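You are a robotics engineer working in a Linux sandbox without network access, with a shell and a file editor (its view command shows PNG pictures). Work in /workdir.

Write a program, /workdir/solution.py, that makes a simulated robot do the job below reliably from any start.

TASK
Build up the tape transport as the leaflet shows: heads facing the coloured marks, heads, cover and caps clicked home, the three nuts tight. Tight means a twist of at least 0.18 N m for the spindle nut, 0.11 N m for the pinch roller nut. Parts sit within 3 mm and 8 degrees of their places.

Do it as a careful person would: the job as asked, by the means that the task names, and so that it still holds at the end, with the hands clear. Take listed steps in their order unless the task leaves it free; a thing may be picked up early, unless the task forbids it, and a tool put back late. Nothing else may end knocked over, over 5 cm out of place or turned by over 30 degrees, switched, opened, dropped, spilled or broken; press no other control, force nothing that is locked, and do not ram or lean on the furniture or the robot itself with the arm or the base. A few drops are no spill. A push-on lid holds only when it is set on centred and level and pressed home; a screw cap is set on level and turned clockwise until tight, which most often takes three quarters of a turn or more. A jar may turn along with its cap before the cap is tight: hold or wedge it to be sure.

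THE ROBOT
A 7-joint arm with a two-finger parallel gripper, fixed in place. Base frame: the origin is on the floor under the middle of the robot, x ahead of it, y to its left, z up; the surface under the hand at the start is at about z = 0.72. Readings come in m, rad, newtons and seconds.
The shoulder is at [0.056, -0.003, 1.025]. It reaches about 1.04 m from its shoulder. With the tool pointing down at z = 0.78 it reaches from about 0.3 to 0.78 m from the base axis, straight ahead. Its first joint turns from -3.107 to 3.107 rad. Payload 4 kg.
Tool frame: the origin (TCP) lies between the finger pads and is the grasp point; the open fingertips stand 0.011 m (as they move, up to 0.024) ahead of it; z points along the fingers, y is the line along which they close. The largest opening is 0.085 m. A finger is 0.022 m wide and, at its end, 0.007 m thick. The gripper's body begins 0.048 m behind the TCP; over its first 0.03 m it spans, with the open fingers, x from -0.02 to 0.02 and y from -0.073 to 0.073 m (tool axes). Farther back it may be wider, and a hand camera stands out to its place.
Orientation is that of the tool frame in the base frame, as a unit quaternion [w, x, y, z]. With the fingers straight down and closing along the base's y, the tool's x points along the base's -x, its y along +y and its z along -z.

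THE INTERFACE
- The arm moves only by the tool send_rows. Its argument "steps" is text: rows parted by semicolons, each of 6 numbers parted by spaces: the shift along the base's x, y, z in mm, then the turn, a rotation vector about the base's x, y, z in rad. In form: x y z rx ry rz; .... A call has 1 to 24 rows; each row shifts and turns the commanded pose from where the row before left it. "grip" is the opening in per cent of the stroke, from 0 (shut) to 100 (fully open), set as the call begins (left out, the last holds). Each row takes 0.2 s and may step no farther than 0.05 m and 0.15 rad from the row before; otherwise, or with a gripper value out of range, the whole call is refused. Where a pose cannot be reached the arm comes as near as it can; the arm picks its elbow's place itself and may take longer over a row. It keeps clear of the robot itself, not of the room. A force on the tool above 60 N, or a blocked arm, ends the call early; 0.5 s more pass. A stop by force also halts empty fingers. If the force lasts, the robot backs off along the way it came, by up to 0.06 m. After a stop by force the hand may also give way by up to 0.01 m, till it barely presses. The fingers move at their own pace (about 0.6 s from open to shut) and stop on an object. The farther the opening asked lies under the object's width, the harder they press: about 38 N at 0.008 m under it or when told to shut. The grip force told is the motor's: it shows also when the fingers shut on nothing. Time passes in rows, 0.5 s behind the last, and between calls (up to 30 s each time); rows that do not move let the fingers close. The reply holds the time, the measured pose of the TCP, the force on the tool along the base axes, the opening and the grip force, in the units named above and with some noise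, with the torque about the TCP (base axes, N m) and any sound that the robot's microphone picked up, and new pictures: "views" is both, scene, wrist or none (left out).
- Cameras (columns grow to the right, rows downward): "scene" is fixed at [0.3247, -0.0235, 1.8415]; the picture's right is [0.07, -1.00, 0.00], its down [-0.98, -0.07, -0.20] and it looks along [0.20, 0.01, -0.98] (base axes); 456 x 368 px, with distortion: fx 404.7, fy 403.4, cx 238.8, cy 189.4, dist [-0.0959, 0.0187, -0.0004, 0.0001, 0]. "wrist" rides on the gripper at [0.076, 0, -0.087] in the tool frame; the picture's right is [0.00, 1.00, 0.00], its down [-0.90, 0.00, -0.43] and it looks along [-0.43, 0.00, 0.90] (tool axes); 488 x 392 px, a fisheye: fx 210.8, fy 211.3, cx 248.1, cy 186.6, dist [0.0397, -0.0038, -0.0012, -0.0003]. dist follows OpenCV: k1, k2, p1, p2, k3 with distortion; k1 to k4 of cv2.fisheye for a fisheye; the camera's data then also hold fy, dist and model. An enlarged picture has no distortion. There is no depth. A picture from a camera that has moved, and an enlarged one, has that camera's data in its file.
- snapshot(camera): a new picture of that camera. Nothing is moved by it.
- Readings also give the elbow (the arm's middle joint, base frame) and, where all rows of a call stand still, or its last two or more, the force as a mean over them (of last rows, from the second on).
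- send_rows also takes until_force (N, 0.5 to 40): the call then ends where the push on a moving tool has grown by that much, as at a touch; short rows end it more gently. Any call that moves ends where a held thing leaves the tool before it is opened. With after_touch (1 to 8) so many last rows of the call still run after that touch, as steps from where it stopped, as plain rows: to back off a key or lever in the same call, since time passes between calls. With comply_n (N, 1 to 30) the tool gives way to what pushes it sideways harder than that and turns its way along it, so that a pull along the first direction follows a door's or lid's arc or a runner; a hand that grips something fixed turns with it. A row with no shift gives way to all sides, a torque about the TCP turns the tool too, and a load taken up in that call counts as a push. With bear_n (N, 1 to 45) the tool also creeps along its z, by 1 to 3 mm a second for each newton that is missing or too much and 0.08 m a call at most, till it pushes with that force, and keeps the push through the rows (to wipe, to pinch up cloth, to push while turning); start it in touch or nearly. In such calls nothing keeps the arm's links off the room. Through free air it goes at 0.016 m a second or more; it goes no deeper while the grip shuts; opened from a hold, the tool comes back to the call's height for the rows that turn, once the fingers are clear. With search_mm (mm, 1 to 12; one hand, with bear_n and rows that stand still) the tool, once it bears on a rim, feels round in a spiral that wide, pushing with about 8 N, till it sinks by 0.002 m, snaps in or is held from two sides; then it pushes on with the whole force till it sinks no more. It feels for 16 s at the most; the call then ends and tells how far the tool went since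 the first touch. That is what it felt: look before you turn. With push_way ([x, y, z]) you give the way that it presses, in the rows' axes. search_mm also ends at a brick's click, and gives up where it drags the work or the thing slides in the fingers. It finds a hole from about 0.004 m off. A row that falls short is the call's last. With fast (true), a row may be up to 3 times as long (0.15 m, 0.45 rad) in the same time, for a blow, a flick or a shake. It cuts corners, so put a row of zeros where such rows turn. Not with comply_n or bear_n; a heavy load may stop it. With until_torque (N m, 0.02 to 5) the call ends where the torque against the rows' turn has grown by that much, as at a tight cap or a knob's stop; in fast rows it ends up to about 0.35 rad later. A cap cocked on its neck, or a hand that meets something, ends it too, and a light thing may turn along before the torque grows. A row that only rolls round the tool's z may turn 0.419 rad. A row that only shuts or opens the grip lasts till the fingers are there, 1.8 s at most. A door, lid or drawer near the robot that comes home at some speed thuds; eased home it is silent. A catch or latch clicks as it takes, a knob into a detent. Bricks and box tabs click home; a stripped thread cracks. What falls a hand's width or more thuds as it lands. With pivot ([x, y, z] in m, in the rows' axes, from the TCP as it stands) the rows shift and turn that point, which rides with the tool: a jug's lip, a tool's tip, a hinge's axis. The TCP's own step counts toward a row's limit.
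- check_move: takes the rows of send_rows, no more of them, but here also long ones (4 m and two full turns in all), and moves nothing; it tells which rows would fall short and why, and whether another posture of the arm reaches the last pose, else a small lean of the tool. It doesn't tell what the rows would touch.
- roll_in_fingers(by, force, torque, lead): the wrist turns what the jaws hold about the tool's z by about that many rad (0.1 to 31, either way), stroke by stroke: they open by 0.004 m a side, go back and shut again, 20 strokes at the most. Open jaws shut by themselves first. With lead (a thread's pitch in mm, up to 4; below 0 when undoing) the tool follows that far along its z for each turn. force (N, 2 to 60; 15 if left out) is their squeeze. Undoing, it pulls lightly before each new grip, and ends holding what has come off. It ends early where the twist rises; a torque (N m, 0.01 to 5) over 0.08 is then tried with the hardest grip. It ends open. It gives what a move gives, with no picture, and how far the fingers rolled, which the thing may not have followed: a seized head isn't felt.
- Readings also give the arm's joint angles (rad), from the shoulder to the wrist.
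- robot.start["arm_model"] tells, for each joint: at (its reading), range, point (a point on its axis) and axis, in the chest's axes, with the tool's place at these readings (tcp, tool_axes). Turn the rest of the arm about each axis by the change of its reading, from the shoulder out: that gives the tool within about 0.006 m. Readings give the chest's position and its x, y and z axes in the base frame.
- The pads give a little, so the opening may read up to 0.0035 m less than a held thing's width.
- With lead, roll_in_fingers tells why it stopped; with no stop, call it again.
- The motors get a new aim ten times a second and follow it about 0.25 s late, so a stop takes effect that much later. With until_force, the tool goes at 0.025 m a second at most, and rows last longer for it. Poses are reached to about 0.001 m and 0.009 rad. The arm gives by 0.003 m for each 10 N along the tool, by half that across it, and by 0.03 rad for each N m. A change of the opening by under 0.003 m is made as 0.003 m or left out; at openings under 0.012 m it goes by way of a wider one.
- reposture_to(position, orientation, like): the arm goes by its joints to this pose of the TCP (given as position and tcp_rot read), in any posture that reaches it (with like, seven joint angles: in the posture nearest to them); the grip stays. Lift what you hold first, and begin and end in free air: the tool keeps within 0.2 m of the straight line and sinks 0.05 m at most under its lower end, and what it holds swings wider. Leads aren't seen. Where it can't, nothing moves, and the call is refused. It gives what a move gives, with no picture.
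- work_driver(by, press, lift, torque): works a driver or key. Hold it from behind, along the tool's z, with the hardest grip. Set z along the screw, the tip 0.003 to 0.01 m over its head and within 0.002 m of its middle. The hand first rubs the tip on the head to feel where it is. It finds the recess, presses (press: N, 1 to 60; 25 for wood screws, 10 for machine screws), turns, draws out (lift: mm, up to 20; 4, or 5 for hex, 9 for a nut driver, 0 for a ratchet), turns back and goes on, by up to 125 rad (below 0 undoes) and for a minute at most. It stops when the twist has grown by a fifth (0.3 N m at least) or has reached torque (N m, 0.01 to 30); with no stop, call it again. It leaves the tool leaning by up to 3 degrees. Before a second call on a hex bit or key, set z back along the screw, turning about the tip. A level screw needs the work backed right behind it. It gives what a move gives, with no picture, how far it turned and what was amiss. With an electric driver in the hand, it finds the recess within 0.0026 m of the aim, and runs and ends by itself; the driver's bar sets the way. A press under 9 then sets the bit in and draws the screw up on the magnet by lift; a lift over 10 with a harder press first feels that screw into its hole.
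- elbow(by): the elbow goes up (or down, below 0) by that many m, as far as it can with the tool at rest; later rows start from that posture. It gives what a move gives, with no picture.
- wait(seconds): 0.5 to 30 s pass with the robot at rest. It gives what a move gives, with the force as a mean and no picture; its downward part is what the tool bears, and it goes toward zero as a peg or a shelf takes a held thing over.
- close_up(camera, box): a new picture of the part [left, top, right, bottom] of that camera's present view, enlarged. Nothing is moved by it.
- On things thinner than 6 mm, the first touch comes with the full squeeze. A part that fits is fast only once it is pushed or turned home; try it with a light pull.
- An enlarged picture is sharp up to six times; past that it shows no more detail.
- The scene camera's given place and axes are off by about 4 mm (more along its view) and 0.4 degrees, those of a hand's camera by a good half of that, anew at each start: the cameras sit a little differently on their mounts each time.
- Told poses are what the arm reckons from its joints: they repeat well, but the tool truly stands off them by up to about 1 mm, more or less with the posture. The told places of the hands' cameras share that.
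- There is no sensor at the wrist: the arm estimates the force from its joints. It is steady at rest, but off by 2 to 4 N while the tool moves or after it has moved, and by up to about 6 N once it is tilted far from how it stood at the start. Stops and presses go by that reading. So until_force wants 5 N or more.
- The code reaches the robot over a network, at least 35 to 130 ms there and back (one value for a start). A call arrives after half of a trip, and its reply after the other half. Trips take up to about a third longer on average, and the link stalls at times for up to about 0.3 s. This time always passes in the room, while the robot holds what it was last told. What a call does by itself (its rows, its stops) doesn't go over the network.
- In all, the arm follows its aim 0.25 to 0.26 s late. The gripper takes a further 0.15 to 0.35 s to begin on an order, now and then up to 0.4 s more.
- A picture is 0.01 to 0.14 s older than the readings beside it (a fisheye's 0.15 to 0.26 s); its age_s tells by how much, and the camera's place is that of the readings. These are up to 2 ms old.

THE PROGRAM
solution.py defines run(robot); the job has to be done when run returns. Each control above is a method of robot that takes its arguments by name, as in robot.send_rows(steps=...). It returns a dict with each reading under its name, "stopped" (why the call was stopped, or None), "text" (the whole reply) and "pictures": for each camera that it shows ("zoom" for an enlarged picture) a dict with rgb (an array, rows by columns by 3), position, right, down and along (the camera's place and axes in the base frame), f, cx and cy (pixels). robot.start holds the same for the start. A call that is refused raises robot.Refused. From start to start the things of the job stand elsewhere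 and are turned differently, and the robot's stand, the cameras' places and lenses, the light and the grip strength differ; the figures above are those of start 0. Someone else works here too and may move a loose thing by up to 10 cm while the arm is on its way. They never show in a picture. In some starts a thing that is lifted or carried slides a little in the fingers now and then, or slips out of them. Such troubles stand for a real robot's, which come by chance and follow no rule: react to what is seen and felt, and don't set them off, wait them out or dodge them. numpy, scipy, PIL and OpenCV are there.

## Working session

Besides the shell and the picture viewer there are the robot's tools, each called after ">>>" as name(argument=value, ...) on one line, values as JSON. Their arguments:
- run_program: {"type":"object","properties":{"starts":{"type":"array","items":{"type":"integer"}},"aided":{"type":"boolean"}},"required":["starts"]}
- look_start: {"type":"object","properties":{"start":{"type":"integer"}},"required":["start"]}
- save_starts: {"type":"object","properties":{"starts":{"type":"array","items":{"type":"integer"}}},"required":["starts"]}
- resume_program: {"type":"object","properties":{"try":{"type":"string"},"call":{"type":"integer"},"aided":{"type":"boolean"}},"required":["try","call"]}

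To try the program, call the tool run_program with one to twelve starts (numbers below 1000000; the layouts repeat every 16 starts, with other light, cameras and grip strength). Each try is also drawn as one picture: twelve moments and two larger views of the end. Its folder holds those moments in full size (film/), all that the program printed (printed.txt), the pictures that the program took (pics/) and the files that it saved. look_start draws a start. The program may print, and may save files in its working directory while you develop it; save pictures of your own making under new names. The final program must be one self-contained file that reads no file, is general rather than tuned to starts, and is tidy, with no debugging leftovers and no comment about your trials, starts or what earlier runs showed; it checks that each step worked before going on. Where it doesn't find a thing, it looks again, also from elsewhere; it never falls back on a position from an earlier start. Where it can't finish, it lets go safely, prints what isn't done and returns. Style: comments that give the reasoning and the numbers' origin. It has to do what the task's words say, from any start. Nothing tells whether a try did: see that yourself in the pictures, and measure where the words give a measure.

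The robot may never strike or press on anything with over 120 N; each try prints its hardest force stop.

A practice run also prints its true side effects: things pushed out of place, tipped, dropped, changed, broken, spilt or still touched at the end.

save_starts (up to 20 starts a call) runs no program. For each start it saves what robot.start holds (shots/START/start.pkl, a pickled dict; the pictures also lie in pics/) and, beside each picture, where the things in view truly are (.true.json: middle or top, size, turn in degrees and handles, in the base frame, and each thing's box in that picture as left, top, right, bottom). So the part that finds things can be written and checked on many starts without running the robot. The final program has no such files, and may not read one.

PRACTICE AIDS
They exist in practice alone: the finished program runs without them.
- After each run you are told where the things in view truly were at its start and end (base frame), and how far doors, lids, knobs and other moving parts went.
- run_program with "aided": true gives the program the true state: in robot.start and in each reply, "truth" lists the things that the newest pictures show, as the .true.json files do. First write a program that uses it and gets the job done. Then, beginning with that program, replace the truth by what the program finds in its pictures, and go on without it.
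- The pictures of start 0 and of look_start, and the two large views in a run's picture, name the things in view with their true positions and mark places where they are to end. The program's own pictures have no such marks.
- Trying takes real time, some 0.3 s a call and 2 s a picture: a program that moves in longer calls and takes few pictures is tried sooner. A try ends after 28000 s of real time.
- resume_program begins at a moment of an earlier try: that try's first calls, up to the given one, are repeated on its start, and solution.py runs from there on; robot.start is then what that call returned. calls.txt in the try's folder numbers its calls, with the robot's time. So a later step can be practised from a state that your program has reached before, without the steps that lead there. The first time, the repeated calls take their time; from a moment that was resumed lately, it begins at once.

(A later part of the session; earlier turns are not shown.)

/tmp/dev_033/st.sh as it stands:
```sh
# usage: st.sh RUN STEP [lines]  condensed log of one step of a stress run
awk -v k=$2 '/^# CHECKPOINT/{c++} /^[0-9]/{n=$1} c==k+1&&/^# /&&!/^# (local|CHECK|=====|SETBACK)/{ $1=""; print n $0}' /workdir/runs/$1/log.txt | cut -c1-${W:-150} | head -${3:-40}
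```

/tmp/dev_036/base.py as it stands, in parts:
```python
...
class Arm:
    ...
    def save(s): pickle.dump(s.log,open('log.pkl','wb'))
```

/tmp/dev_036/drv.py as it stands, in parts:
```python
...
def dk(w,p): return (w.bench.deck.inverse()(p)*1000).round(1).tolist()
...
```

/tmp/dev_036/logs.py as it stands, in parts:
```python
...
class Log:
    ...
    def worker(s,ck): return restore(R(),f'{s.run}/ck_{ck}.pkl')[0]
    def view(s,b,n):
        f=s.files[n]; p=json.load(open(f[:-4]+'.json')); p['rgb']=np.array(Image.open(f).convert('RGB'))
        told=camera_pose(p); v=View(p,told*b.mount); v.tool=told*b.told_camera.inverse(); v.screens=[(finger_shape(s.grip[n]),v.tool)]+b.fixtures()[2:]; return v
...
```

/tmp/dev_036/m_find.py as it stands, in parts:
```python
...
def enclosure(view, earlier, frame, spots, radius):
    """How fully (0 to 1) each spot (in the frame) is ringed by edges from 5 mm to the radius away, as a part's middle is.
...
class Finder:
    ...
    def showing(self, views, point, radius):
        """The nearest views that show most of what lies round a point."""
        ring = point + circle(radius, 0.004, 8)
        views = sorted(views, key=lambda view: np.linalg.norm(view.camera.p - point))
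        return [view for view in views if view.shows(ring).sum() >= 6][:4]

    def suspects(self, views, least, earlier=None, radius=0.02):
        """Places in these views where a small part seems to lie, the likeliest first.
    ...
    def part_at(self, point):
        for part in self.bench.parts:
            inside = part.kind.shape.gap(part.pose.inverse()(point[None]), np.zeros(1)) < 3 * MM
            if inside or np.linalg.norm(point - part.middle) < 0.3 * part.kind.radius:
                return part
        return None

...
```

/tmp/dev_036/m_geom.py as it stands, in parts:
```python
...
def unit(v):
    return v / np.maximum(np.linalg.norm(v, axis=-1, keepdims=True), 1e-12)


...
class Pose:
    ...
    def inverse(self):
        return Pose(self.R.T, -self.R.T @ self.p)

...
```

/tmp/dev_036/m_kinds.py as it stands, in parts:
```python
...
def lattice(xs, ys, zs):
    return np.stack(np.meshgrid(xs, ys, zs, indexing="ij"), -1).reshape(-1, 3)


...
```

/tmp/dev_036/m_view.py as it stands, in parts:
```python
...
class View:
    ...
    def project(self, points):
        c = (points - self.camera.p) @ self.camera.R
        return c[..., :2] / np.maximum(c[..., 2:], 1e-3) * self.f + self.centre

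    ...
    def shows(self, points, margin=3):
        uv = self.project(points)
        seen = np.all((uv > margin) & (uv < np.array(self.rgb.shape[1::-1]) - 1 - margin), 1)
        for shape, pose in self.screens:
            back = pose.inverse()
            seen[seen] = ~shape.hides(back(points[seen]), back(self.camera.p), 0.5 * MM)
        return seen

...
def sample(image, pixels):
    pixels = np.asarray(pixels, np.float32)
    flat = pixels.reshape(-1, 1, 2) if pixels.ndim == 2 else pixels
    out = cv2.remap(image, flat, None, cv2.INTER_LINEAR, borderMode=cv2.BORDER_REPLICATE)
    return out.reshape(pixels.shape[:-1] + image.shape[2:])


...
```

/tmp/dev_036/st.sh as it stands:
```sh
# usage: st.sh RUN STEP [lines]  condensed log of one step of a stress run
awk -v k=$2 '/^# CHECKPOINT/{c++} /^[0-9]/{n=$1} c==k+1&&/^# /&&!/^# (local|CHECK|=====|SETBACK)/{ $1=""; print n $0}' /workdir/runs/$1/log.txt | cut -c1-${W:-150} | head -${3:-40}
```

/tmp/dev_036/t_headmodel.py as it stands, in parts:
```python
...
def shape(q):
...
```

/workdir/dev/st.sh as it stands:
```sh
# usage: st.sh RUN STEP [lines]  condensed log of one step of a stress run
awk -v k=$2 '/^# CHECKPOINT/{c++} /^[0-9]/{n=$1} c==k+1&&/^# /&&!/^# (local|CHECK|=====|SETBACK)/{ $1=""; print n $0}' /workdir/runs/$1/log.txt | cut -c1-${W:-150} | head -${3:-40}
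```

```bash
cd /workdir/dev; grep -c "^# DROP" ../runs/036_*/log.txt | awk -F: '{s+=$2} END{print s, "drops"}'; echo; W=190 sh st.sh 036_start12 5 30; echo; W=190 sh st.sh 036_start12 6 22; grep "STEP FAILED" ../runs/036_*/log.txt | cut -c1-300
```

```text
94 drops

477 inspect guide roller [157.3, -330.7, -31.1] -> ('guide roller', 0.7) true-est [0.3, -0.5, -2.1] yaw -39.0 tilt 0 z [0.732, 0.748]
477 plan w25 sp12 final=True cost 0.5 lean 0/0 [0.0, 0.0, 29.1]
479 sighted guide roller 0.84 [-0.0, -0.1, -0.0] true-est [0.4, -0.3, -1.7] yaw -39.0 tilt 0 z [0.732, 0.748]
484 DROP guide roller [132.3, -277.5, 9.1]
486 PRINT dropped; trying again
487 RECOVERED [96.3, -196.9, 22.5]
501 inspect guide roller [120.0, -246.0, -20.0] -> ('guide roller', 0.7) true-est [0.5, 0.8, -3.2] yaw -28.0 tilt 0 z [0.742, 0.758]
501 plan w25 sp12 final=True cost 0.5 lean 0/0 [0.0, 0.0, 29.1]
503 sighted guide roller 0.78 [0.1, -0.7, -0.1] true-est [0.3, -0.5, -1.3] yaw -28.0 tilt 0 z [0.742, 0.758]
510 held 0.63 tool [0.7, 0.5, -0.4] [0.01 0.01 0. ] world [0.9, 0.0, 0.4] true-est [0.3, -1.1, -2.1] yaw 19.0 tilt 1 z [0.812, 0.828]
515 insert True [0.8, -0.7, 0.4]
518 sighted guide roller 0.8 [-0.3, 0.3, 0.0] true-est [-0.1, -0.5, -1.2] yaw 18.0 tilt 0 z [0.776, 0.792]
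518 STEP ok 5 guide roller 47

524 inspect guide roller [30.6, -210.1, -32.9] -> ('guide roller', 0.71) true-est [0.8, 4.7, -0.3] yaw -90.0 tilt 0 z [0.732, 0.748]
524 plan w25 sp12 final=True cost 0.5 lean 0/0 [0.0, 0.0, 28.1]
526 sighted guide roller 0.83 [0.2, -0.3, -0.2] true-est [0.6, -0.2, -2.1] yaw -90.0 tilt 0 z [0.732, 0.748]
533 DROP guide roller [-36.0, -126.5, 59.9]
535 PRINT dropped; trying again
536 RECOVERED [-36.5, -126.5, 44.0]
550 inspect guide roller [-76.0, -68.0, 29.7] -> None true-est [40.2, -58.5, -18.9] yaw -49.0 tilt 0 z [0.776, 0.792]
556 inspect guide roller [-50.0, 122.0, 30.0] -> None true-est [-0.1, 1.5, -19.2] yaw 18.0 tilt 0 z [0.776, 0.792]
562 inspect guide roller [30.8, -205.2, -31.1] -> None true-est [-66.4, 78.8, 41.9] yaw -49.0 tilt 0 z [0.776, 0.792]
598 inspect guide roller [-74.0, -68.0, 29.7] -> None true-est [38.2, -58.5, -18.9] yaw -49.0 tilt 0 z [0.776, 0.792]
604 inspect guide roller [-50.0, 124.0, 30.0] -> None true-est [-0.1, -0.5, -19.2] yaw 18.0 tilt 0 z [0.776, 0.792]
610 inspect guide roller [95.4, 387.4, -35.4] -> ('reel table', 0.64) true-est [-146.0, -263.7, 46.2] yaw 18.0 tilt 0 z [0.776, 0.792]
618 inspect guide roller [-238.2, -275.2, -46.4] -> ('roller cap', 0.87) true-est [202.7, 148.4, 57.2] yaw -49.0 tilt 0 z [0.776, 0.792]
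624 inspect guide roller [-132.7, -309.3, -46.6] -> ('roller cap', 0.75) true-est [97.3, 182.7, 57.4] yaw -49.0 tilt 0 z [0.776, 0.792]
630 inspect guide roller [66.2, 218.1, -32.7] -> ('reel table', 0.64) true-est [-116.4, -94.5, 43.6] yaw 18.0 tilt 0 z [0.776, 0.792]
636 inspect guide roller [-134.0, 351.7, -41.2] -> ('spindle nut', 0.77) true-est [83.5, -228.4, 52.1] yaw 18.0 tilt 0 z [0.776, 0.792]
642 inspect guide roller [-23.5, 238.4, -34.4] -> ('spindle nut', 0.84) true-est [-26.8, -114.8, 45.3] yaw 18.0 tilt 0 z [0.776, 0.792]
649 inspect guide roller [-194.5, -223.6, -46.1] -> ('pinch roller nut', 0.8) true-est [159.0, 96.9, 57.0] yaw -49.0 tilt 0 z [0.776, 0.792]
685 inspect guide roller [-74.0, -68.0, 29.7] -> None true-est [38.2, -58.5, -18.9] yaw -49.0 tilt 0 z [0.776, 0.792]
691 inspect guide roller [-50.0, 124.0, 30.0] -> None true-est [-0.1, -0.5, -19.2] yaw 18.0 tilt 0 z [0.776, 0.792]
728 inspect guide roller [110.0, -328.0, -20.0] -> None true-est [-145.4, 201.7, 30.8] yaw -49.0 tilt 0 z [0.776, 0.792]
734 inspect guide roller [114.0, -222.0, -20.0] -> None true-est [-149.6, 95.8, 30.8] yaw -49.0 tilt 0 z [0.776, 0.792]
../runs/036_start12/log.txt:# STEP FAILED 6 the guide roller is nowhere in sight 240 [([-35.7, -126.5, 10.8], -49.0, 0), ([-50.1, 123.5, 10.8], 18.0, 0)]
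../runs/036_start13/log.txt:# STEP FAILED 5 the guide roller couldn't be fitted 582 [([-49.5, 122.7, 47.0], -88.0, 1), ([-48.5, 123.7, 11.0], -71.0, 0)]
../runs/036_start15/log.txt:# STEP FAILED 0 the erase head couldn't be fitted 294 [([18.5, -0.6, 10.7], -75.0, 37)]
../runs/036_start17/log.txt:# STEP FAILED 7 the pinch roller nut is nowhere in sight 272 [([-79.1, -171.7, -34.2], 128.0, 0)]
../runs/036_start17/log.txt:# STEP FAILED 9 the roller cap is nowhere in sight 225 [([-63.1, -154.7, 7.8], 15.0, 0), ([-50.4, 124.3, 25.8], -76.0, 0)]
../runs/036_start36/log.txt:# STEP FAILED 3 the head cover is nowhere in sight 219 [([32.6, 217.6, -18.5], -4.0, 172)]
```

```bash
cd /workdir/dev; W=170 sh st.sh 036_start13 5 70
```

```text
249 inspect guide roller [209.4, -307.0, -37.6] -> ('guide roller', 0.78) true-est [0.7, -1.7, -1.4] yaw 126.0 tilt 40 z [0.716, 0.752]
249 plan w25 sp12 final=False cost 5.4 lean 5/45 [9.3, 0.0, 28.6]
251 sighted guide roller 0.81 [-0.0, -0.1, 0.0] true-est [0.3, -1.5, -0.8] yaw 126.0 tilt 40 z [0.716, 0.752]
260 held 0.83 tool [-0.3, 0.4, -0.7] [ 0.01 -0.01 0.01] world [0.6, -0.5, 0.3] true-est [0.3, -0.4, -1.2] yaw -119.0 tilt 2 z [0.812, 0.829]
271 inspect guide roller [18.0, -0.0, 8.0] -> ('guide roller', 0.69) true-est [0.4, -0.4, -1.0] yaw -119.0 tilt 0 z [0.772, 0.788]
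271 plan w25 sp12 final=True cost 0.5 lean 0/0 [0.0, 0.0, 29.1]
273 sighted guide roller 0.79 [-0.1, -0.1, 0.1] true-est [0.7, -0.8, -1.0] yaw -119.0 tilt 0 z [0.772, 0.788]
280 DROP guide roller [-49.6, 123.4, 66.2]
282 PRINT dropped; trying again
283 RECOVERED [-50.2, 124.0, 44.2]
297 inspect guide roller [-76.0, -68.0, 29.7] -> None true-est [26.3, 191.7, -18.7] yaw -77.0 tilt 0 z [0.776, 0.792]
303 inspect guide roller [17.7, 0.4, 8.0] -> None true-est [-67.3, 123.2, 3.0] yaw -77.0 tilt 0 z [0.776, 0.792]
339 inspect guide roller [-76.0, -68.0, 29.7] -> None true-est [26.3, 191.7, -18.7] yaw -77.0 tilt 0 z [0.776, 0.792]
346 inspect guide roller [-92.5, -371.7, -31.5] -> ('guide roller', 0.68) true-est [0.5, -1.6, -1.5] yaw 62.0 tilt 0 z [0.732, 0.748]
346 plan w25 sp12 final=True cost 0.6 lean 0/0 [0.0, 0.0, 29.1]
348 sighted guide roller 0.85 [-0.2, -0.3, 0.0] true-est [-0.1, -1.2, -1.2] yaw 62.0 tilt 0 z [0.732, 0.748]
355 held 0.66 tool [-0.1, 0.3, -0.2] [ 0.01 -0. -0. ] world [0.1, -0.3, 0.2] true-est [0.5, -0.6, -1.3] yaw 124.0 tilt 1 z [0.812, 0.828]
360 bear 10 [0.0, -0.5, 22.5] -> [-0.9, -1.5, 15.8] [ 2. -2. 7.] the tool went since the first touch: [-0.0007, -0.001, 0.0001] | stopped in row 2: it sank and bears agai
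360 insert False [-0.9, -1.5, 15.8]
363 held 0.66 tool [-0.0, -0.0, -0.0] [-0. -0.01 0. ] world [-0.0, 0.0, 0.0] true-est [-0.2, -0.9, -1.1] yaw 124.0 tilt 0 z [0.811, 0.828]
366 bear 10 [-0.1, -0.6, 16.2] -> [-0.7, -1.6, 16.3] [-1. -3. 7.] the tool went since the first touch: [-0.0008, -0.0012, 0.0001] | stopped in row 2: it sank and bears ag
366 insert False [-0.7, -1.6, 16.3]
369 held 0.65 tool [0.0, 0.0, -0.1] [-0. 0. -0.] world [0.0, 0.0, 0.1] true-est [0.1, -1.1, -1.1] yaw 125.0 tilt 0 z [0.811, 0.828]
374 bear 10 [-0.4, -0.6, 16.3] -> [-0.7, -1.7, 16.4] [-0. -1. 7.] the tool went since the first touch: [-0.0007, -0.0012, 0.0001] | stopped in row 2: it sank and bears ag
374 insert False [-0.7, -1.7, 16.4]
375 PRINT the guide roller doesn't go in; trying again
378 held 0.62 tool [-0.0, -0.1, -0.0] [ 0.01 -0.01 -0. ] world [-0.1, 0.0, 0.0] true-est [0.2, -1.1, -1.2] yaw 125.0 tilt 1 z [0.812, 0.829]
383 RECOVERED None
389 inspect guide roller [18.0, 0.0, 8.4] -> ('guide roller', 0.62) true-est [1.4, -0.4, -1.4] yaw 125.0 tilt 0 z [0.772, 0.788]
389 plan w25 sp12 final=True cost 0.5 lean 0/0 [0.0, 0.0, 29.1]
391 sighted guide roller 0.81 [0.5, -0.0, -0.2] true-est [1.3, -0.6, -1.9] yaw 125.0 tilt 0 z [0.772, 0.788]
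397 held 0.65 tool [-0.2, 0.3, -0.1] [-0. -0. -0.] world [-0.0, -0.4, 0.1] true-est [-0.2, -0.8, -2.2] yaw 138.0 tilt 0 z [0.812, 0.828]
400 bear 10 [0.2, -0.3, 16.1] -> [-0.7, -1.4, 16.1] [ 1. -2. 6.] the tool went since the first touch: [-0.0008, -0.001, 0.0002] | stopped in row 2: it sank and bears agai
400 insert False [-0.7, -1.4, 16.1]
403 held 0.66 tool [-0.0, 0.0, 0.0] [ 0. -0. 0.] world [-0.0, -0.0, -0.0] true-est [0.1, -0.9, -1.9] yaw 138.0 tilt 0 z [0.811, 0.827]
407 bear 10 [-0.2, -0.5, 16.5] -> [-0.7, -1.6, 16.8] [ 0. -2. 7.] the tool went since the first touch: [-0.0008, -0.0013, 0.0002] | stopped in row 2: it sank and bears ag
407 insert False [-0.7, -1.6, 16.8]
410 held 0.64 tool [0.0, -0.0, -0.1] [-0.01 -0. -0. ] world [-0.0, 0.0, 0.1] true-est [-0.4, -1.1, -2.2] yaw 138.0 tilt 0 z [0.811, 0.827]
414 bear 10 [0.2, -0.8, 23.2] -> [-0.2, -0.6, 16.1] [-0. -3. 5.] the tool went since the first touch: [-0.0003, 0.0001, -0.007] | stopped in row 2: it sank and bears agai
414 insert False [-0.2, -0.6, 16.1]
415 PRINT the guide roller doesn't go in; trying again
418 held 0.61 tool [-0.0, -0.0, 0.0] [ 0.01 -0. -0. ] world [-0.1, 0.0, -0.0] true-est [-0.2, -1.3, -2.4] yaw 138.0 tilt 0 z [0.811, 0.828]
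423 RECOVERED None
429 inspect guide roller [18.0, 0.0, 8.1] -> ('guide roller', 0.73) true-est [1.4, -0.4, -1.1] yaw 138.0 tilt 0 z [0.772, 0.788]
429 plan w25 sp12 final=True cost 0.6 lean 0/0 [0.0, 0.0, 29.1]
431 sighted guide roller 0.8 [0.1, 0.3, -0.1] true-est [1.0, -0.9, -0.9] yaw 138.0 tilt 0 z [0.772, 0.788]
437 held 0.64 tool [-0.5, 0.3, -0.6] [ 0. 0. -0.] world [-0.3, -0.5, 0.6] true-est [0.6, -0.8, -2.0] yaw 151.0 tilt 0 z [0.812, 0.829]
442 bear 10 [-0.1, -0.4, 16.2] -> [-0.5, -1.7, 16.2] [-0. -2. 7.] the tool went since the first touch: [-0.0004, -0.0012, 0.0001] | stopped in row 2: it sank and bears ag
442 insert False [-0.5, -1.7, 16.2]
445 held 0.69 tool [-0.1, 0.0, -0.0] [-0. -0.01 0. ] world [-0.1, -0.1, 0.0] true-est [0.8, -0.7, -1.1] yaw 151.0 tilt 1 z [0.811, 0.828]
449 bear 10 [-0.1, -0.5, 22.1] -> [0.0, -0.8, 15.8] [-1. -2. 4.] the tool went since the first touch: [0.0, -0.0003, -0.007] | stopped in row 2: it sank and bears again, 
449 insert False [0.0, -0.8, 15.8]
452 held 0.67 tool [0.0, 0.0, -0.3] [-0. -0.01 -0. ] world [0.0, 0.0, 0.3] true-est [-0.2, -0.5, -1.6] yaw 151.0 tilt 1 z [0.812, 0.828]
455 bear 10 [-0.3, -0.3, 16.5] -> [-0.6, -1.7, 16.3] [-0. -3. 7.] the tool went since the first touch: [-0.0004, -0.0013, 0.0001] | stopped in row 2: it sank and bears ag
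455 insert False [-0.6, -1.7, 16.3]
456 PRINT the guide roller doesn't go in; trying again
459 held 0.63 tool [0.1, -0.1, -0.0] [-0. 0. -0.] world [0.0, 0.1, 0.0] true-est [-0.4, -0.6, -2.0] yaw 151.0 tilt 1 z [0.811, 0.828]
464 RECOVERED None
470 inspect guide roller [18.0, 0.0, 8.3] -> ('guide roller', 0.67) true-est [0.4, -0.4, -1.3] yaw 151.0 tilt 0 z [0.772, 0.788]
470 plan w25 sp12 final=True cost 0.5 lean 0/0 [0.0, 0.0, 29.1]
472 sighted guide roller 0.79 [0.3, 0.1, -0.2] true-est [0.7, -1.0, -1.5] yaw 151.0 tilt 0 z [0.772, 0.788]
478 held 0.64 tool [-0.5, 0.3, -0.2] [0.01 0. 0. ] world [-0.3, -0.5, 0.2] true-est [-0.2, -0.6, -1.7] yaw 165.0 tilt 0 z [0.812, 0.828]
482 bear 10 [0.5, -0.4, 16.6] -> [-0.3, -1.6, 16.7] [-1. -2. 8.] the tool went since the first touch: [-0.0005, -0.0012, 0.0002] | stopped in row 2: it sank and bears aga
482 insert False [-0.3, -1.6, 16.7]
485 held 0.65 tool [-0.1, 0.1, 0.0] [-0.01 -0. 0. ] world [-0.0, -0.1, -0.0] true-est [0.3, -1.4, -1.3] yaw 165.0 tilt 0 z [0.811, 0.827]
488 bear 10 [-0.1, -0.7, 16.6] -> [-0.2, -1.8, 16.7] [ 0. -3. 7.] the tool went since the first touch: [-0.0001, -0.0014, 0.0002] | stopped in row 2: it sank and bears ag
488 insert False [-0.2, -1.8, 16.7]
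491 held 0.65 tool [0.2, -0.1, -0.2] [0. 0.01 0. ] world [0.1, 0.1, 0.2] true-est [0.4, -0.8, -2.5] yaw 165.0 tilt 0 z [0.811, 0.827]
495 bear 10 [-0.0, -0.1, 16.8] -> [-0.1, -1.4, 17.1] [ 1. -2. 7.] the tool went since the first touch: [-0.0002, -0.0013, 0.0002] | stopped in row 2: it sank and bears ag
495 insert False [-0.1, -1.4, 17.1]
```

```bash
cd /workdir/dev; W=200 sh st.sh 036_start15 0 48
```

```text
50 inspect erase head [86.8, -188.3, -31.1] -> ('erase head', 0.66) true-est [3.1, -2.2, -1.2] yaw -24.0 tilt 90 z [0.732, 0.75]
50 plan w29 sp12 final=False cost 10.4 lean 10/90 [-9.7, -20.4, 7.5]
53 sighted erase head 0.89 [0.9, -0.1, -0.6] true-est [1.5, -0.6, -1.8] yaw -24.0 tilt 90 z [0.732, 0.75]
59 DROP erase head [79.7, -165.4, 30.9]
61 PRINT dropped; trying again
62 RECOVERED [58.2, -96.4, 57.6]
76 inspect erase head [84.0, -120.0, 10.0] -> ('erase head', 0.46) true-est [3.7, 0.6, 0.7] yaw -71.0 tilt 37 z [0.766, 0.803]
76 plan w18 sp12 final=False cost 67.1 lean 3/40 [13.3, 0.0, 25.1]
78 sighted erase head 0.8 [-0.0, -0.0, 0.0] true-est [1.8, -0.8, -1.0] yaw -71.0 tilt 37 z [0.766, 0.803]
84 held 0.77 tool [1.3, -0.6, -0.3] [ 0. -0.01 0. ] world [1.1, 0.9, 0.3] true-est [1.4, -0.2, -1.3] yaw -74.0 tilt 37 z [0.807, 0.844]
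95 inspect erase head [18.0, 0.0, 12.7] -> ('erase head', 0.5) true-est [1.5, -1.6, -2.1] yaw -75.0 tilt 37 z [0.766, 0.803]
95 plan w18 sp12 final=False cost 67.1 lean 3/40 [13.3, 0.0, 25.1]
97 sighted erase head 0.88 [-0.3, -0.1, 0.2] true-est [2.0, -0.3, -1.0] yaw -75.0 tilt 37 z [0.766, 0.803]
104 held 0.7 tool [1.2, -0.4, -0.4] [ 0.01 -0.01 0. ] world [1.1, 0.7, 0.4] true-est [1.3, -0.4, -0.9] yaw -74.0 tilt 37 z [0.807, 0.844]
115 inspect erase head [18.0, -0.0, 12.7] -> ('erase head', 0.49) true-est [1.5, -1.6, -2.0] yaw -75.0 tilt 37 z [0.766, 0.803]
115 plan w18 sp12 final=False cost 67.4 lean 2/40 [12.7, 0.0, 24.3]
117 sighted erase head 0.85 [0.1, 0.0, -0.1] true-est [1.9, -0.5, -1.5] yaw -75.0 tilt 37 z [0.766, 0.803]
122 held 0.76 tool [0.8, -0.5, -0.4] [-0. -0.02 -0. ] world [0.6, 0.7, 0.4] true-est [0.8, 0.4, -1.7] yaw -74.0 tilt 37 z [0.807, 0.844]
133 inspect erase head [18.0, 0.0, 12.6] -> None true-est [1.5, -0.6, -2.0] yaw -74.0 tilt 37 z [0.766, 0.803]
147 inspect erase head [8.0, -2.0, 10.0] -> ('erase head', 0.5) true-est [11.5, 1.4, 0.7] yaw -74.0 tilt 37 z [0.766, 0.803]
147 plan w18 sp12 final=False cost 67.2 lean 3/40 [13.3, 0.0, 25.1]
149 sighted erase head 0.84 [-0.0, -0.5, 0.1] true-est [2.1, -0.0, -0.9] yaw -74.0 tilt 37 z [0.766, 0.803]
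157 held 0.8 tool [1.4, -0.5, -0.7] [ 0.02 0.01 -0.01] world [1.2, 0.8, 0.6] true-est [1.1, 0.0, -1.6] yaw -75.0 tilt 37 z [0.807, 0.844]
168 inspect erase head [18.0, 0.0, 12.7] -> ('erase head', 0.47) true-est [0.5, -1.6, -2.0] yaw -75.0 tilt 37 z [0.766, 0.803]
168 plan w18 sp12 final=False cost 67.2 lean 3/40 [13.3, 0.0, 25.1]
170 sighted erase head 0.88 [-0.5, -0.6, 0.3] true-est [2.3, -0.6, -0.8] yaw -75.0 tilt 37 z [0.766, 0.803]
177 held 0.79 tool [1.4, -0.5, -0.5] [-0. -0. -0.] world [1.2, 0.8, 0.4] true-est [1.3, 0.2, -0.8] yaw -74.0 tilt 38 z [0.806, 0.844]
188 inspect erase head [18.0, 0.0, 12.7] -> ('erase head', 0.47) true-est [1.5, -0.6, -2.1] yaw -74.0 tilt 37 z [0.766, 0.803]
188 plan w18 sp12 final=False cost 67.2 lean 3/40 [13.3, 0.0, 25.1]
190 sighted erase head 0.87 [-0.2, -0.3, 0.1] true-est [1.8, -0.3, -0.9] yaw -74.0 tilt 37 z [0.766, 0.803]
196 held 0.77 tool [1.0, -0.5, -0.4] [-0.01 -0.01 0.01] world [0.9, 0.7, 0.4] true-est [1.3, -0.2, -0.8] yaw -75.0 tilt 37 z [0.807, 0.844]
207 inspect erase head [18.0, 0.0, 12.7] -> ('erase head', 0.5) true-est [1.5, -0.6, -2.0] yaw -74.0 tilt 37 z [0.766, 0.803]
207 plan w18 sp12 final=False cost 66.9 lean 2/35 [12.1, 0.0, 26.1]
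209 sighted erase head 0.89 [0.0, 0.0, -0.0] true-est [1.6, -0.1, -1.2] yaw -74.0 tilt 37 z [0.766, 0.803]
217 held 0.74 tool [1.2, -0.6, -0.5] [0.03 0.03 0. ] world [1.0, 0.9, 0.6] true-est [1.1, -0.5, -1.3] yaw -75.0 tilt 38 z [0.806, 0.844]
228 inspect erase head [18.0, -0.0, 12.8] -> ('erase head', 0.5) true-est [0.5, -0.6, -2.1] yaw -75.0 tilt 37 z [0.766, 0.803]
228 plan w18 sp12 final=False cost 66.6 lean 1/35 [12.1, 0.0, 26.1]
230 sighted erase head 0.88 [-0.1, 0.3, 0.0] true-est [1.6, 0.3, -0.9] yaw -75.0 tilt 37 z [0.766, 0.803]
236 held 0.74 tool [1.4, -0.5, -0.4] [0.01 0.01 0.01] world [1.2, 0.9, 0.4] true-est [2.0, -0.7, -0.4] yaw -75.0 tilt 37 z [0.807, 0.844]
247 inspect erase head [18.0, 0.0, 12.8] -> ('erase head', 0.45) true-est [1.5, -0.6, -2.1] yaw -74.0 tilt 37 z [0.766, 0.803]
247 plan w18 sp12 final=False cost 66.7 lean 2/35 [12.1, 0.0, 26.1]
249 sighted erase head 0.92 [0.3, -0.0, -0.1] true-est [1.8, 0.1, -1.1] yaw -74.0 tilt 37 z [0.766, 0.803]
255 held 0.8 tool [1.1, -0.7, -0.5] [-0.01 0.01 0.02] world [0.9, 0.9, 0.5] true-est [1.9, -0.4, -0.5] yaw -75.0 tilt 37 z [0.807, 0.844]
266 inspect erase head [18.0, 0.0, 12.8] -> ('erase head', 0.5) true-est [1.5, -1.6, -2.2] yaw -74.0 tilt 37 z [0.766, 0.803]
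266 plan w18 sp12 final=False cost 67.2 lean 3/40 [13.3, 0.0, 25.1]
268 sighted erase head 0.86 [-0.1, -0.4, 0.1] true-est [2.1, -0.7, -0.9] yaw -74.0 tilt 37 z [0.766, 0.803]
273 held 0.76 tool [1.5, -0.3, -0.5] [ 0.02 0.01 -0. ] world [1.4, 0.7, 0.4] true-est [1.2, -0.1, -1.4] yaw -75.0 tilt 37 z [0.807, 0.844]
284 inspect erase head [18.0, 0.0, 12.7] -> ('erase head', 0.49) true-est [0.5, -1.6, -2.0] yaw -76.0 tilt 37 z [0.766, 0.803]
```

```bash
cd /workdir/dev; W=170 sh st.sh 036_start17 7 22; echo;  W=170 sh st.sh 036_start17 9 20; echo; W=170 sh st.sh 036_start36 3 24
```

```text
438 inspect pinch roller nut [-89.9, -332.5, -33.9] -> ('pinch roller nut', 0.79) true-est [-1.0, -0.2, -0.3] yaw 106.0 tilt 0 z [0.732, 0.745]
438 plan w23 sp12 final=True cost 0.7 lean 0/0 [0.0, 0.0, 28.7]
440 sighted pinch roller nut 0.9 [-0.5, 0.0, 0.2] true-est [-0.6, 0.4, -0.6] yaw 106.0 tilt 0 z [0.732, 0.745]
444 DROP pinch roller nut [-83.3, -216.1, 19.1]
446 PRINT dropped; trying again
447 RECOVERED [-78.2, -128.7, 39.1]
461 inspect pinch roller nut [-50.0, 120.0, 30.0] -> None true-est [-29.4, -291.7, -64.2] yaw 128.0 tilt 0 z [0.732, 0.745]
467 inspect pinch roller nut [-72.0, -68.0, 29.7] -> None true-est [-7.2, -103.7, -63.9] yaw 128.0 tilt 0 z [0.732, 0.745]
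473 inspect pinch roller nut [-36.0, -126.0, 30.0] -> None true-est [-43.1, -45.6, -64.2] yaw 128.0 tilt 0 z [0.732, 0.745]
479 inspect pinch roller nut [-90.3, -333.1, -33.6] -> None true-est [11.4, 161.4, -0.6] yaw 128.0 tilt 0 z [0.732, 0.745]
515 inspect pinch roller nut [-50.0, 124.0, 30.0] -> None true-est [-29.4, -295.7, -64.2] yaw 128.0 tilt 0 z [0.732, 0.745]
521 inspect pinch roller nut [-76.0, -68.0, 29.7] -> None true-est [-3.2, -103.7, -63.9] yaw 128.0 tilt 0 z [0.732, 0.745]
527 inspect pinch roller nut [-36.0, -126.0, 30.0] -> None true-est [-43.1, -45.6, -64.2] yaw 128.0 tilt 0 z [0.732, 0.745]
533 inspect pinch roller nut [102.0, -213.4, -20.1] -> None true-est [-181.0, 41.9, -14.1] yaw 128.0 tilt 0 z [0.732, 0.745]
539 inspect pinch roller nut [15.6, 268.6, -34.1] -> ('reel table', 0.59) true-est [-95.1, -440.1, -0.2] yaw 128.0 tilt 0 z [0.732, 0.745]
545 inspect pinch roller nut [-114.7, -207.0, -36.4] -> ('roller cap', 0.85) true-est [35.7, 35.3, 2.2] yaw 128.0 tilt 0 z [0.732, 0.745]
551 inspect pinch roller nut [159.7, 198.9, -32.9] -> ('reel table', 0.6) true-est [-239.1, -370.4, -1.3] yaw 128.0 tilt 0 z [0.732, 0.745]
557 inspect pinch roller nut [-128.4, 240.4, -38.0] -> ('spindle nut', 0.74) true-est [48.9, -412.1, 3.8] yaw 128.0 tilt 0 z [0.732, 0.745]
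563 inspect pinch roller nut [-43.0, -244.8, -33.7] -> ('roller cap', 0.88) true-est [-36.0, 73.2, -0.5] yaw 128.0 tilt 0 z [0.732, 0.745]
569 inspect pinch roller nut [-91.7, 335.2, -33.3] -> ('spindle nut', 0.79) true-est [12.1, -506.9, -1.0] yaw 128.0 tilt 0 z [0.732, 0.745]
606 inspect pinch roller nut [-76.0, -68.0, 29.7] -> None true-est [-3.2, -103.7, -63.9] yaw 128.0 tilt 0 z [0.732, 0.745]
612 inspect pinch roller nut [-36.0, -126.0, 30.0] -> None true-est [-43.1, -45.6, -64.2] yaw 128.0 tilt 0 z [0.732, 0.745]

736 inspect roller cap [-115.7, -206.7, -33.7] -> ('roller cap', 0.85) true-est [-0.3, 0.0, -0.6] yaw 7.0 tilt 0 z [0.732, 0.744]
736 plan w18 sp12 final=True cost 1.0 lean 0/0 [0.0, 0.0, 28.7]
738 sighted roller cap 0.93 [-0.3, -0.1, 0.1] true-est [-0.3, 0.3, -0.7] yaw 7.0 tilt 0 z [0.732, 0.744]
743 DROP roller cap [-83.4, -174.9, 22.2]
745 PRINT dropped; trying again
746 RECOVERED [-35.9, -126.1, 56.9]
760 inspect roller cap [-50.0, 118.0, 42.0] -> None true-est [-0.4, 6.3, -16.2] yaw -76.0 tilt 0 z [0.792, 0.804]
766 inspect roller cap [-36.0, -126.0, 30.0] -> None true-est [-27.1, -28.6, -22.2] yaw 15.0 tilt 0 z [0.774, 0.786]
772 inspect roller cap [-72.0, -70.0, 29.7] -> None true-est [8.8, -84.7, -21.9] yaw 15.0 tilt 0 z [0.774, 0.786]
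778 inspect roller cap [-115.7, -207.1, -33.6] -> None true-est [52.7, 52.3, 41.3] yaw 15.0 tilt 0 z [0.774, 0.786]
815 inspect roller cap [-76.0, -68.0, 29.7] -> None true-est [12.8, -86.7, -21.9] yaw 15.0 tilt 0 z [0.774, 0.786]
821 inspect roller cap [-36.0, -126.0, 30.0] -> None true-est [-27.1, -28.6, -22.2] yaw 15.0 tilt 0 z [0.774, 0.786]
827 inspect roller cap [-54.0, 128.0, 42.0] -> None true-est [3.6, -3.7, -16.2] yaw -76.0 tilt 0 z [0.792, 0.804]
863 inspect roller cap [-76.0, -68.0, 29.7] -> None true-est [12.8, -86.7, -21.9] yaw 15.0 tilt 0 z [0.774, 0.786]
869 inspect roller cap [-36.0, -124.0, 30.0] -> None true-est [-27.1, -30.6, -22.2] yaw 15.0 tilt 0 z [0.774, 0.786]
875 inspect roller cap [-50.0, 128.0, 42.0] -> None true-est [-0.4, -3.7, -16.2] yaw -76.0 tilt 0 z [0.792, 0.804]
912 inspect roller cap [-70.0, -488.0, -42.0] -> None true-est [7.3, 333.3, 49.8] yaw 15.0 tilt 0 z [0.774, 0.786]
918 inspect roller cap [30.0, -4.0, 10.0] -> None true-est [-80.2, 128.4, 15.8] yaw -76.0 tilt 0 z [0.792, 0.804]
924 inspect roller cap [-88.0, -6.0, 10.0] -> None true-est [37.8, 130.3, 15.8] yaw -76.0 tilt 0 z [0.792, 0.804]
930 inspect roller cap [-352.0, 442.0, -42.0] -> None true-est [301.3, -318.0, 67.8] yaw -76.0 tilt 0 z [0.792, 0.804]

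401 inspect head cover [70.0, 244.3, -25.8] -> ('head cover', 0.58) true-est [0.6, -0.7, -0.6] yaw 40.0 tilt 0 z [0.732, 0.761]
401 plan w38 sp12 final=True cost 0.6 lean 5/5 [0.0, 1.6, 41.4]
403 sighted head cover 0.87 [0.1, 0.0, -0.0] true-est [0.6, -0.5, -1.8] yaw 40.0 tilt 0 z [0.732, 0.761]
409 DROP head cover [35.8, 182.0, 36.8]
411 PRINT dropped; trying again
412 RECOVERED [14.6, 145.6, 64.9]
426 inspect head cover [-123.4, 225.6, 4.3] -> None true-est [156.1, -7.8, -22.8] yaw -4.0 tilt 172 z [0.732, 0.776]
432 inspect head cover [-131.7, 264.0, -32.5] -> None true-est [164.4, -46.2, 14.0] yaw -4.0 tilt 172 z [0.732, 0.776]
438 inspect head cover [-126.9, 242.6, -11.4] -> None true-est [159.5, -24.8, -7.1] yaw -4.0 tilt 172 z [0.732, 0.776]
444 inspect head cover [90.6, -54.8, 2.8] -> None true-est [-58.2, 272.4, -21.3] yaw -4.0 tilt 172 z [0.732, 0.776]
450 inspect head cover [70.1, 244.0, -24.7] -> None true-est [-37.4, -26.5, 6.2] yaw -4.0 tilt 172 z [0.732, 0.776]
487 inspect head cover [-45.3, 182.2, 12.9] -> None true-est [77.9, 35.5, -31.3] yaw -4.0 tilt 172 z [0.732, 0.776]
493 inspect head cover [-58.7, 361.7, -44.8] -> None true-est [91.5, -144.0, 26.3] yaw -4.0 tilt 172 z [0.732, 0.776]
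499 inspect head cover [-137.4, 267.6, -35.6] -> None true-est [170.1, -49.8, 17.1] yaw -4.0 tilt 172 z [0.732, 0.776]
505 inspect head cover [-53.1, 395.1, -59.6] -> None true-est [85.9, -177.4, 41.1] yaw -4.0 tilt 172 z [0.732, 0.776]
542 inspect head cover [209.4, -293.3, -16.2] -> None true-est [-177.3, 510.7, -2.3] yaw -4.0 tilt 172 z [0.732, 0.776]
548 inspect head cover [-42.2, 147.7, 22.2] -> None true-est [74.8, 70.0, -40.6] yaw -4.0 tilt 172 z [0.732, 0.776]
554 inspect head cover [-58.5, 361.3, -43.1] -> None true-est [91.3, -143.6, 24.6] yaw -4.0 tilt 172 z [0.732, 0.776]
560 inspect head cover [-137.7, -305.4, -35.8] -> None true-est [169.8, 523.2, 17.3] yaw -4.0 tilt 172 z [0.732, 0.776]
596 inspect head cover [112.6, -269.3, -16.6] -> None true-est [-80.5, 486.8, -1.9] yaw -4.0 tilt 172 z [0.732, 0.776]
602 inspect head cover [112.7, -269.1, -16.7] -> None true-est [-80.6, 486.7, -1.8] yaw -4.0 tilt 172 z [0.732, 0.776]
608 inspect head cover [114.1, -260.1, -16.2] -> None true-est [-82.0, 477.6, -2.3] yaw -4.0 tilt 172 z [0.732, 0.776]
614 inspect head cover [-105.4, 319.5, -45.9] -> None true-est [138.1, -101.7, 27.4] yaw -4.0 tilt 172 z [0.732, 0.776]
614 STEP FAILED 3 the head cover is nowhere in sight 219 [([32.6, 217.6, -18.5], -4.0, 172)]
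```

```bash
cd /workdir/dev; cat m_kinds.py | sed -n 1,170p
```

```text
from m_bench import *
from scipy import sparse


# ---------------------------------------------------------------- the loose parts
# Each part's frame is that of its fitted state: z up, origin in the middle of its underside, front towards -x.

def directions(count):
    """Directions spread evenly over the sphere."""
    z = 1 - (2 * np.arange(count) + 1) / count
    a = np.arange(count) * np.pi * (3 - 5 ** 0.5)
    return np.c_[np.sqrt(1 - z * z) * np.cos(a), np.sqrt(1 - z * z) * np.sin(a), z]


SIGHTS = directions(400)
X, Y = np.eye(3)[:2]


def circle(r, z, n=10):
    a = np.linspace(0, 2 * np.pi, n, endpoint=False)
    return np.c_[r * np.cos(a), r * np.sin(a), z + 0 * a]


def lattice(xs, ys, zs):
    return np.stack(np.meshgrid(xs, ys, zs, indexing="ij"), -1).reshape(-1, 3)


def spun(ups, count):
    """Orientations that have one of these part directions upward, each in so many turns about the vertical."""
    return np.array([turn(UP * yaw) @ swing(up, UP) for up in ups for yaw in np.arange(count) * 2 * np.pi / count])


class Kind:
    """A kind of part: its shape, points on its painted faces, the directions that can point up when it lies flat,
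    and the orientations to try for it in a picture. A reversible one may be fitted either way up."""

    def __init__(self, shape, paint, rests, resting, askew, reversible=False):
        self.shape, self.paint, self.rests = shape, np.vstack(paint) * MM, rests
        self.resting, self.askew, self.reversible = resting, askew, reversible
        self.middle = (shape.points.min(0) + shape.points.max(0)) / 2
        self.radius = np.linalg.norm(shape.points - self.middle, axis=1).max()
        self.sketches = None

    def flipped(self, pose):
        R = pose.R @ turn(X * np.pi)
        return Pose(R, pose(self.middle) - R @ self.middle)

    def sketch(self, sights):
        """For each direction to an eye (part's frame), 72 of the edge points that show, from the middle, and their tangents."""
        if self.sketches is None:
            self.sketches = []
            for sight in SIGHTS:
                eye = self.middle + 0.25 * sight
                points, tangents = self.shape.edges(eye)
                seen = np.flatnonzero(~self.shape.hides(points, eye) & (np.abs(tangents @ sight) < 0.95))
                seen = seen[np.linspace(0, len(seen) - 1, 72).astype(int)]
                self.sketches.append((points[seen] - self.middle, tangents[seen]))
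            self.sketches = np.array(self.sketches, np.float32)
        return self.sketches[np.argmax(sights @ SIGHTS.T, 1)].transpose(1, 0, 2, 3)


def round_kind(shape, paint, faces_alike=False, reversible=False):
    tilts = np.array([swing(UP, up) for up in directions(330) if up[2] > -0.05 or not faces_alike])
    return Kind(shape, paint, [UP, -UP], spun([UP], 1), tilts, reversible)


def head_kind():
    s = Shape(1.5)
    s.box(-7.9, 10.8, -8.8, 8.8, 0.3, 21.7)
    s.box(-2.65, 2.65, -5.75, 5.75, -6.8, 0.3)
    arc = [(-11.9 + 2.4 * t * t, -8.4 * t) for t in np.linspace(-1, 1, 7)]
    s.prism([(-7.9, 8.4), *arc, (-7.9, -8.4)], 0.4, 21.5)
    for z in (0.4, 21.5):
        for a, b in zip(arc[:-1], arc[1:]):
            s.line((*a, z), (*b, z))
    for end in (arc[0], arc[-1]):
        s.line((*end, 0.4), (*end, 21.5))
    paint = [lattice((-5, 1.5, 8), (-9, 9), (4, 11, 18)), lattice((11.2,), (-5, 0, 5), (4, 11, 18)),
             lattice((-5, 1.5, 8), (-5, 0, 5), (22.2,)), lattice((-5.5, 7), (-5, 0, 5), (-0.2,))]
    return Kind(s, paint, [Y, -Y, -X, -UP], spun([Y, -Y], 36), np.vstack([spun([UP, -UP, X, -X], 36), spun(directions(150), 22)]))


def cover_kind():
    s = Shape(3)
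    s.block(-19, 19, -58, 58, 18, 29)
    s.block(8, 19, -58, 58, 0, 18)
    s.rect(-19, 19, -58, 58, 28.6)
    s.rect(-13.9, -8.8, -50, 50, 29)
    s.line((-19, -44, 18), (-19, 44, 18))
    s.line((19, -58, 0), (19, 58, 0))
    for side in (-1, 1):
        s.box(-19, -8, *sorted((side * 44, side * 58)), 0, 26)
        s.barrel(6, 0, 18, 0, side * 50.5, rings=(0,))
        s.line((19, side * 58, 0), (19, side * 58, 26))
    paint = [lattice((-3, 6, 14), np.linspace(-50, 50, 5), (29.2,)), lattice((-19.2, 19.2), np.linspace(-50, 50, 5), (23,))]
    tilted = [unit(UP + a * X + b * Y) for a in (-0.25, 0, 0.25) for b in (-0.13, 0, 0.13)]
    return Kind(s, paint, [UP, -UP, X, -X], spun([UP], 72), spun(tilted + [-UP, X, -X], 72))


def guide_roller_kind():
    s = Shape(1.5)
    s.barrel(12.5, 0, 3)
    s.barrel(11, 3, 13, rings=())
    s.barrel(12.5, 13, 16)
    for z in (0, 16):
        s.ring(4.0, z)
    return round_kind(s, [circle(8.5, -0.2), circle(8.5, 16.2), circle(11.2, 8)], faces_alike=True, reversible=True)


def pinch_roller_kind():
    s = Shape(1.5)
    s.barrel(17, 0.7, 14.8)
    for z in (0, 15.7):
        s.ring(8, z)
        s.ring(4.35, z)
    return round_kind(s, [circle(12.5, 0.5), circle(12.5, 15), circle(17.2, 8)], faces_alike=True, reversible=True)


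def nut_kind(radius, bore):
    """Only a faint chamfer tells a nut's underside from its top, but only from that side does it take the thread."""
    s = Shape(1.5)
    s.barrel(radius, 0, 13, rings=())
    for z in (0, 13):
        s.ring(radius - 0.4, z)
        s.ring(bore, z)
    paint = [circle(0.65 * radius, -0.2), circle(0.65 * radius, 13.2), circle(radius + 0.2, 6.5, 20)]
    return round_kind(s, paint, faces_alike=True)


def cap_kind():
    s = Shape(1.5)
    s.barrel(9, 0, 10.3)
    s.barrel(7.5, 10.3, 12, rings=(1,))
    s.ring(3.3, 0)
    return round_kind(s, [circle(6.5, -0.2), circle(4, 12.2), circle(9.2, 5)])


def reel_table_kind():
    s = Shape(2)
    s.barrel(27, 0, 10)
    s.ring(26.25, 10.6)
    s.ring(14.75, 10.6)
    s.barrel(13, 10, 16, rings=(1,))
    for z in (0, 16):
        s.ring(4.3, z)
    return round_kind(s, [circle(20.5, 10.7, 16)])


HEAD, COVER, GUIDE_ROLLER, PINCH_ROLLER = head_kind(), cover_kind(), guide_roller_kind(), pinch_roller_kind()
PINCH_NUT, SPINDLE_NUT, CAP, REEL_TABLE = nut_kind(11.5, 3.5), nut_kind(14, 4.35), cap_kind(), reel_table_kind()

# Each part's kind, and its tone as close pictures show it against the deck's plate, which takes out the light's colour.
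# A tone is three logs: red over green, yellow over blue, brightness.
LOOKS = {"erase head": (HEAD, (0.85, 0.65, -0.1)), "record head": (HEAD, (0.28, 1.3, 0.0)),
         "play head": (HEAD, (-0.36, 0.38, -0.15)), "head cover": (COVER, (0.15, 0.22, -0.55)),
         "pinch roller": (PINCH_ROLLER, (0.2, 0.25, -0.9)), "guide roller": (GUIDE_ROLLER, (0.09, 0.18, 0.4)),
         "pinch roller nut": (PINCH_NUT, (0.32, 1.05, -0.1)), "roller cap": (CAP, (-0.3, -0.65, -0.05)),
         "reel table": (REEL_TABLE, (0.1, 0.17, -0.9)), "spindle nut": (SPINDLE_NUT, (0.24, 0.34, -0.75))}


class Part:
    def __init__(self, name, pose, score=0.0):
        self.name, self.kind, self.pose, self.score = name, LOOKS[name][0], pose, score
        self.inspected = self.fitted = False

    @property
    def middle(self):
        return self.pose(self.kind.middle)
```

```bash
cd /workdir/dev; cat > t_l8.py <<'E'
from logs import *
def show(run,k,T,name,span=60):
    L=Log(run); O=[O for O in L.over[1:] if len(O['ups'])>=15 and O['k']==k][0]
    w=L.worker(O['ck']); b=w.bench; f=w.finder
    first=[f.first_views[a] for a in STATIONS]; now=[L.view(b,n) for n in O['ups'][:15]]
    for v in now: v.screens+=[(p.kind.shape,p.pose) for p in b.parts if p.fitted]
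    T=b.deck(np.array(T)*MM); ims=[]
    for v,u in zip(now,first):
        if unit(v.camera.p-T)[2]>.7 and np.all(np.abs(v.project(T)-244)<244):
            g=T+np.stack(np.broadcast_arrays(np.linspace(-span,span,240)[:,None],np.linspace(-span,span,240)[None,:],0),-1)*MM
            ims.append(np.vstack([sample(v.rgb,v.project(g)),sample(u.rgb,u.project(g))]))
            sp=b.deck.inverse()(T)+lattice((-4,0,4),(-4,0,4),0).reshape(3,3,3)*MM
            print(run,k,dk(w,v.camera.p),'shows',v.shows(T[None]+UP*.01,20),u.shows(T[None]+UP*.01,20),'enc',enclosure(v,u,b.deck,sp,.02).max().round(2),enclosure(v,None,b.deck,sp,.02).max().round(2))
    im=np.hstack(ims); return np.pad(im,((0,0),(0,1200-im.shape[1]),(0,0)))
Image.fromarray(np.vstack([show('036_start17',7,[-79.1,-171.7,-30],0),show('036_start17',9,[-63.1,-154.7,10],0),show('036_start36',3,[32.6,217.6,-18],0,100)])).save('/workdir/v/a.png')
E
OMP_NUM_THREADS=1 python t_l8.py
```

```text
036_start17 7 [-39.8, -201.4, 286.9] shows [ True] [ True] enc 0.65 0.82
036_start17 7 [-221.1, -200.8, 286.4] shows [ True] [ True] enc 0.58 0.79
036_start17 7 [-39.4, -2.1, 286.6] shows [False] [False] enc -0.06 0.12
036_start17 9 [-40.4, -402.0, 286.7] shows [ True] [False] enc 0.65 0.66
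036_start17 9 [-37.9, -203.7, 288.9] shows [ True] [ True] enc 0.46 0.69
036_start17 9 [-217.2, -203.0, 288.3] shows [ True] [ True] enc 0.43 0.68
036_start17 9 [-217.2, -2.5, 288.7] shows [ True] [ True] enc 0.62 0.72
036_start17 9 [-36.3, -1.9, 288.6] shows [False] [False] enc 0.5 0.68
036_start36 3 [-39.9, -1.9, 294.1] shows [False] [False] enc 0.05 0.12
036_start36 3 [138.4, 198.2, 293.7] shows [ True] [ True] enc -0.01 0.12
036_start36 3 [-40.2, 198.1, 294.4] shows [ True] [ True] enc -0.0 0.14
036_start36 3 [-219.9, 197.7, 295.0] shows [ True] [ True] enc 0.06 0.26
036_start36 3 [-39.8, 398.4, 293.9] shows [False] [False] enc -0.03 0.08
036_start36 3 [123.0, 383.5, 293.5] shows [False] [False] enc 0.0 0.16Traceback (most recent call last):
  File "/workdir/dev/t_l8.py", line 15, in <module>
    Image.fromarray(np.vstack([show('036_start17',7,[-79.1,-171.7,-30],0),show('036_start17',9,[-63.1,-154.7,10],0),show('036_start36',3,[32.6,217.6,-18],0,100)])).save('/workdir/v/a.png')
                                                                                                                    ~~~~^^^^^^^^^^^^^^^^^^^^^^^^^^^^^^^^^^^^^^^^
  File "/workdir/dev/t_l8.py", line 14, in show
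    im=np.hstack(ims); return np.pad(im,((0,0),(0,1200-im.shape[1]),(0,0)))
                              ~~~~~~^^^^^^^^^^^^^^^^^^^^^^^^^^^^^^^^^^^^^^^
    pad_width = _as_pairs(pad_width, array.ndim, as_index=True)
    raise ValueError("index can't contain negative values")
ValueError: index can't contain negative values
```

View /workdir/v/a.png

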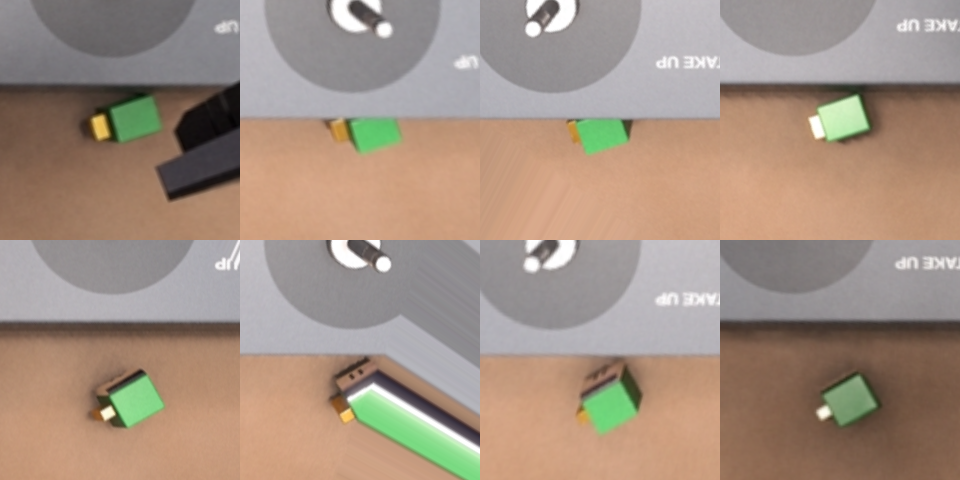

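```bash
cd /workdir/dev; cat > t_l8.py <<'E'
from logs import *
def show(run,k,T,name):
    L=Log(run); O=[O for O in L.over[1:] if len(O['ups'])>=15 and O['k']==k][0]
    w=L.worker(O['ck']); b=w.bench; f=w.finder
    first=[f.first_views[a] for a in STATIONS]; now=[L.view(b,n) for n in O['ups'][:15]]
    for v in now: v.screens+=[(p.kind.shape,p.pose) for p in b.parts if p.fitted]
    print([(p.name,dk(w,p.middle),p.fitted) for p in b.parts if np.linalg.norm(p.middle-b.deck(np.array(T)*MM))<.08])
    pts=f.suspects(now,0.1,first)
    print([(dk(w,p),f.part_at(p) and f.part_at(p).name,len(f.showing(now,p,.02))) for p in pts])
show('036_start17',7,[-79.1,-171.7,-30],0),show('036_start17',9,[-63.1,-154.7,10],0)
E
OMP_NUM_THREADS=1 python t_l8.py
```

```text
[('roller cap', [-114.7, -207.0, -36.4], False), ('guide roller', [-36.0, -126.0, 12.0], True)]
[([-78.0, -172.0, -30.0], None, 0), ([-76.0, -68.0, 29.7], None, 2), ([-36.0, -126.0, 30.0], None, 2), ([-50.0, 124.0, 30.0], None, 1)]
[('guide roller', [-36.0, -126.0, 12.0], True)]
[([-78.0, -172.0, -30.0], None, 0), ([-76.0, -68.0, 29.7], None, 2), ([-36.0, -126.0, 30.0], None, 4), ([-54.0, 128.0, 42.0], None, 3)]
```

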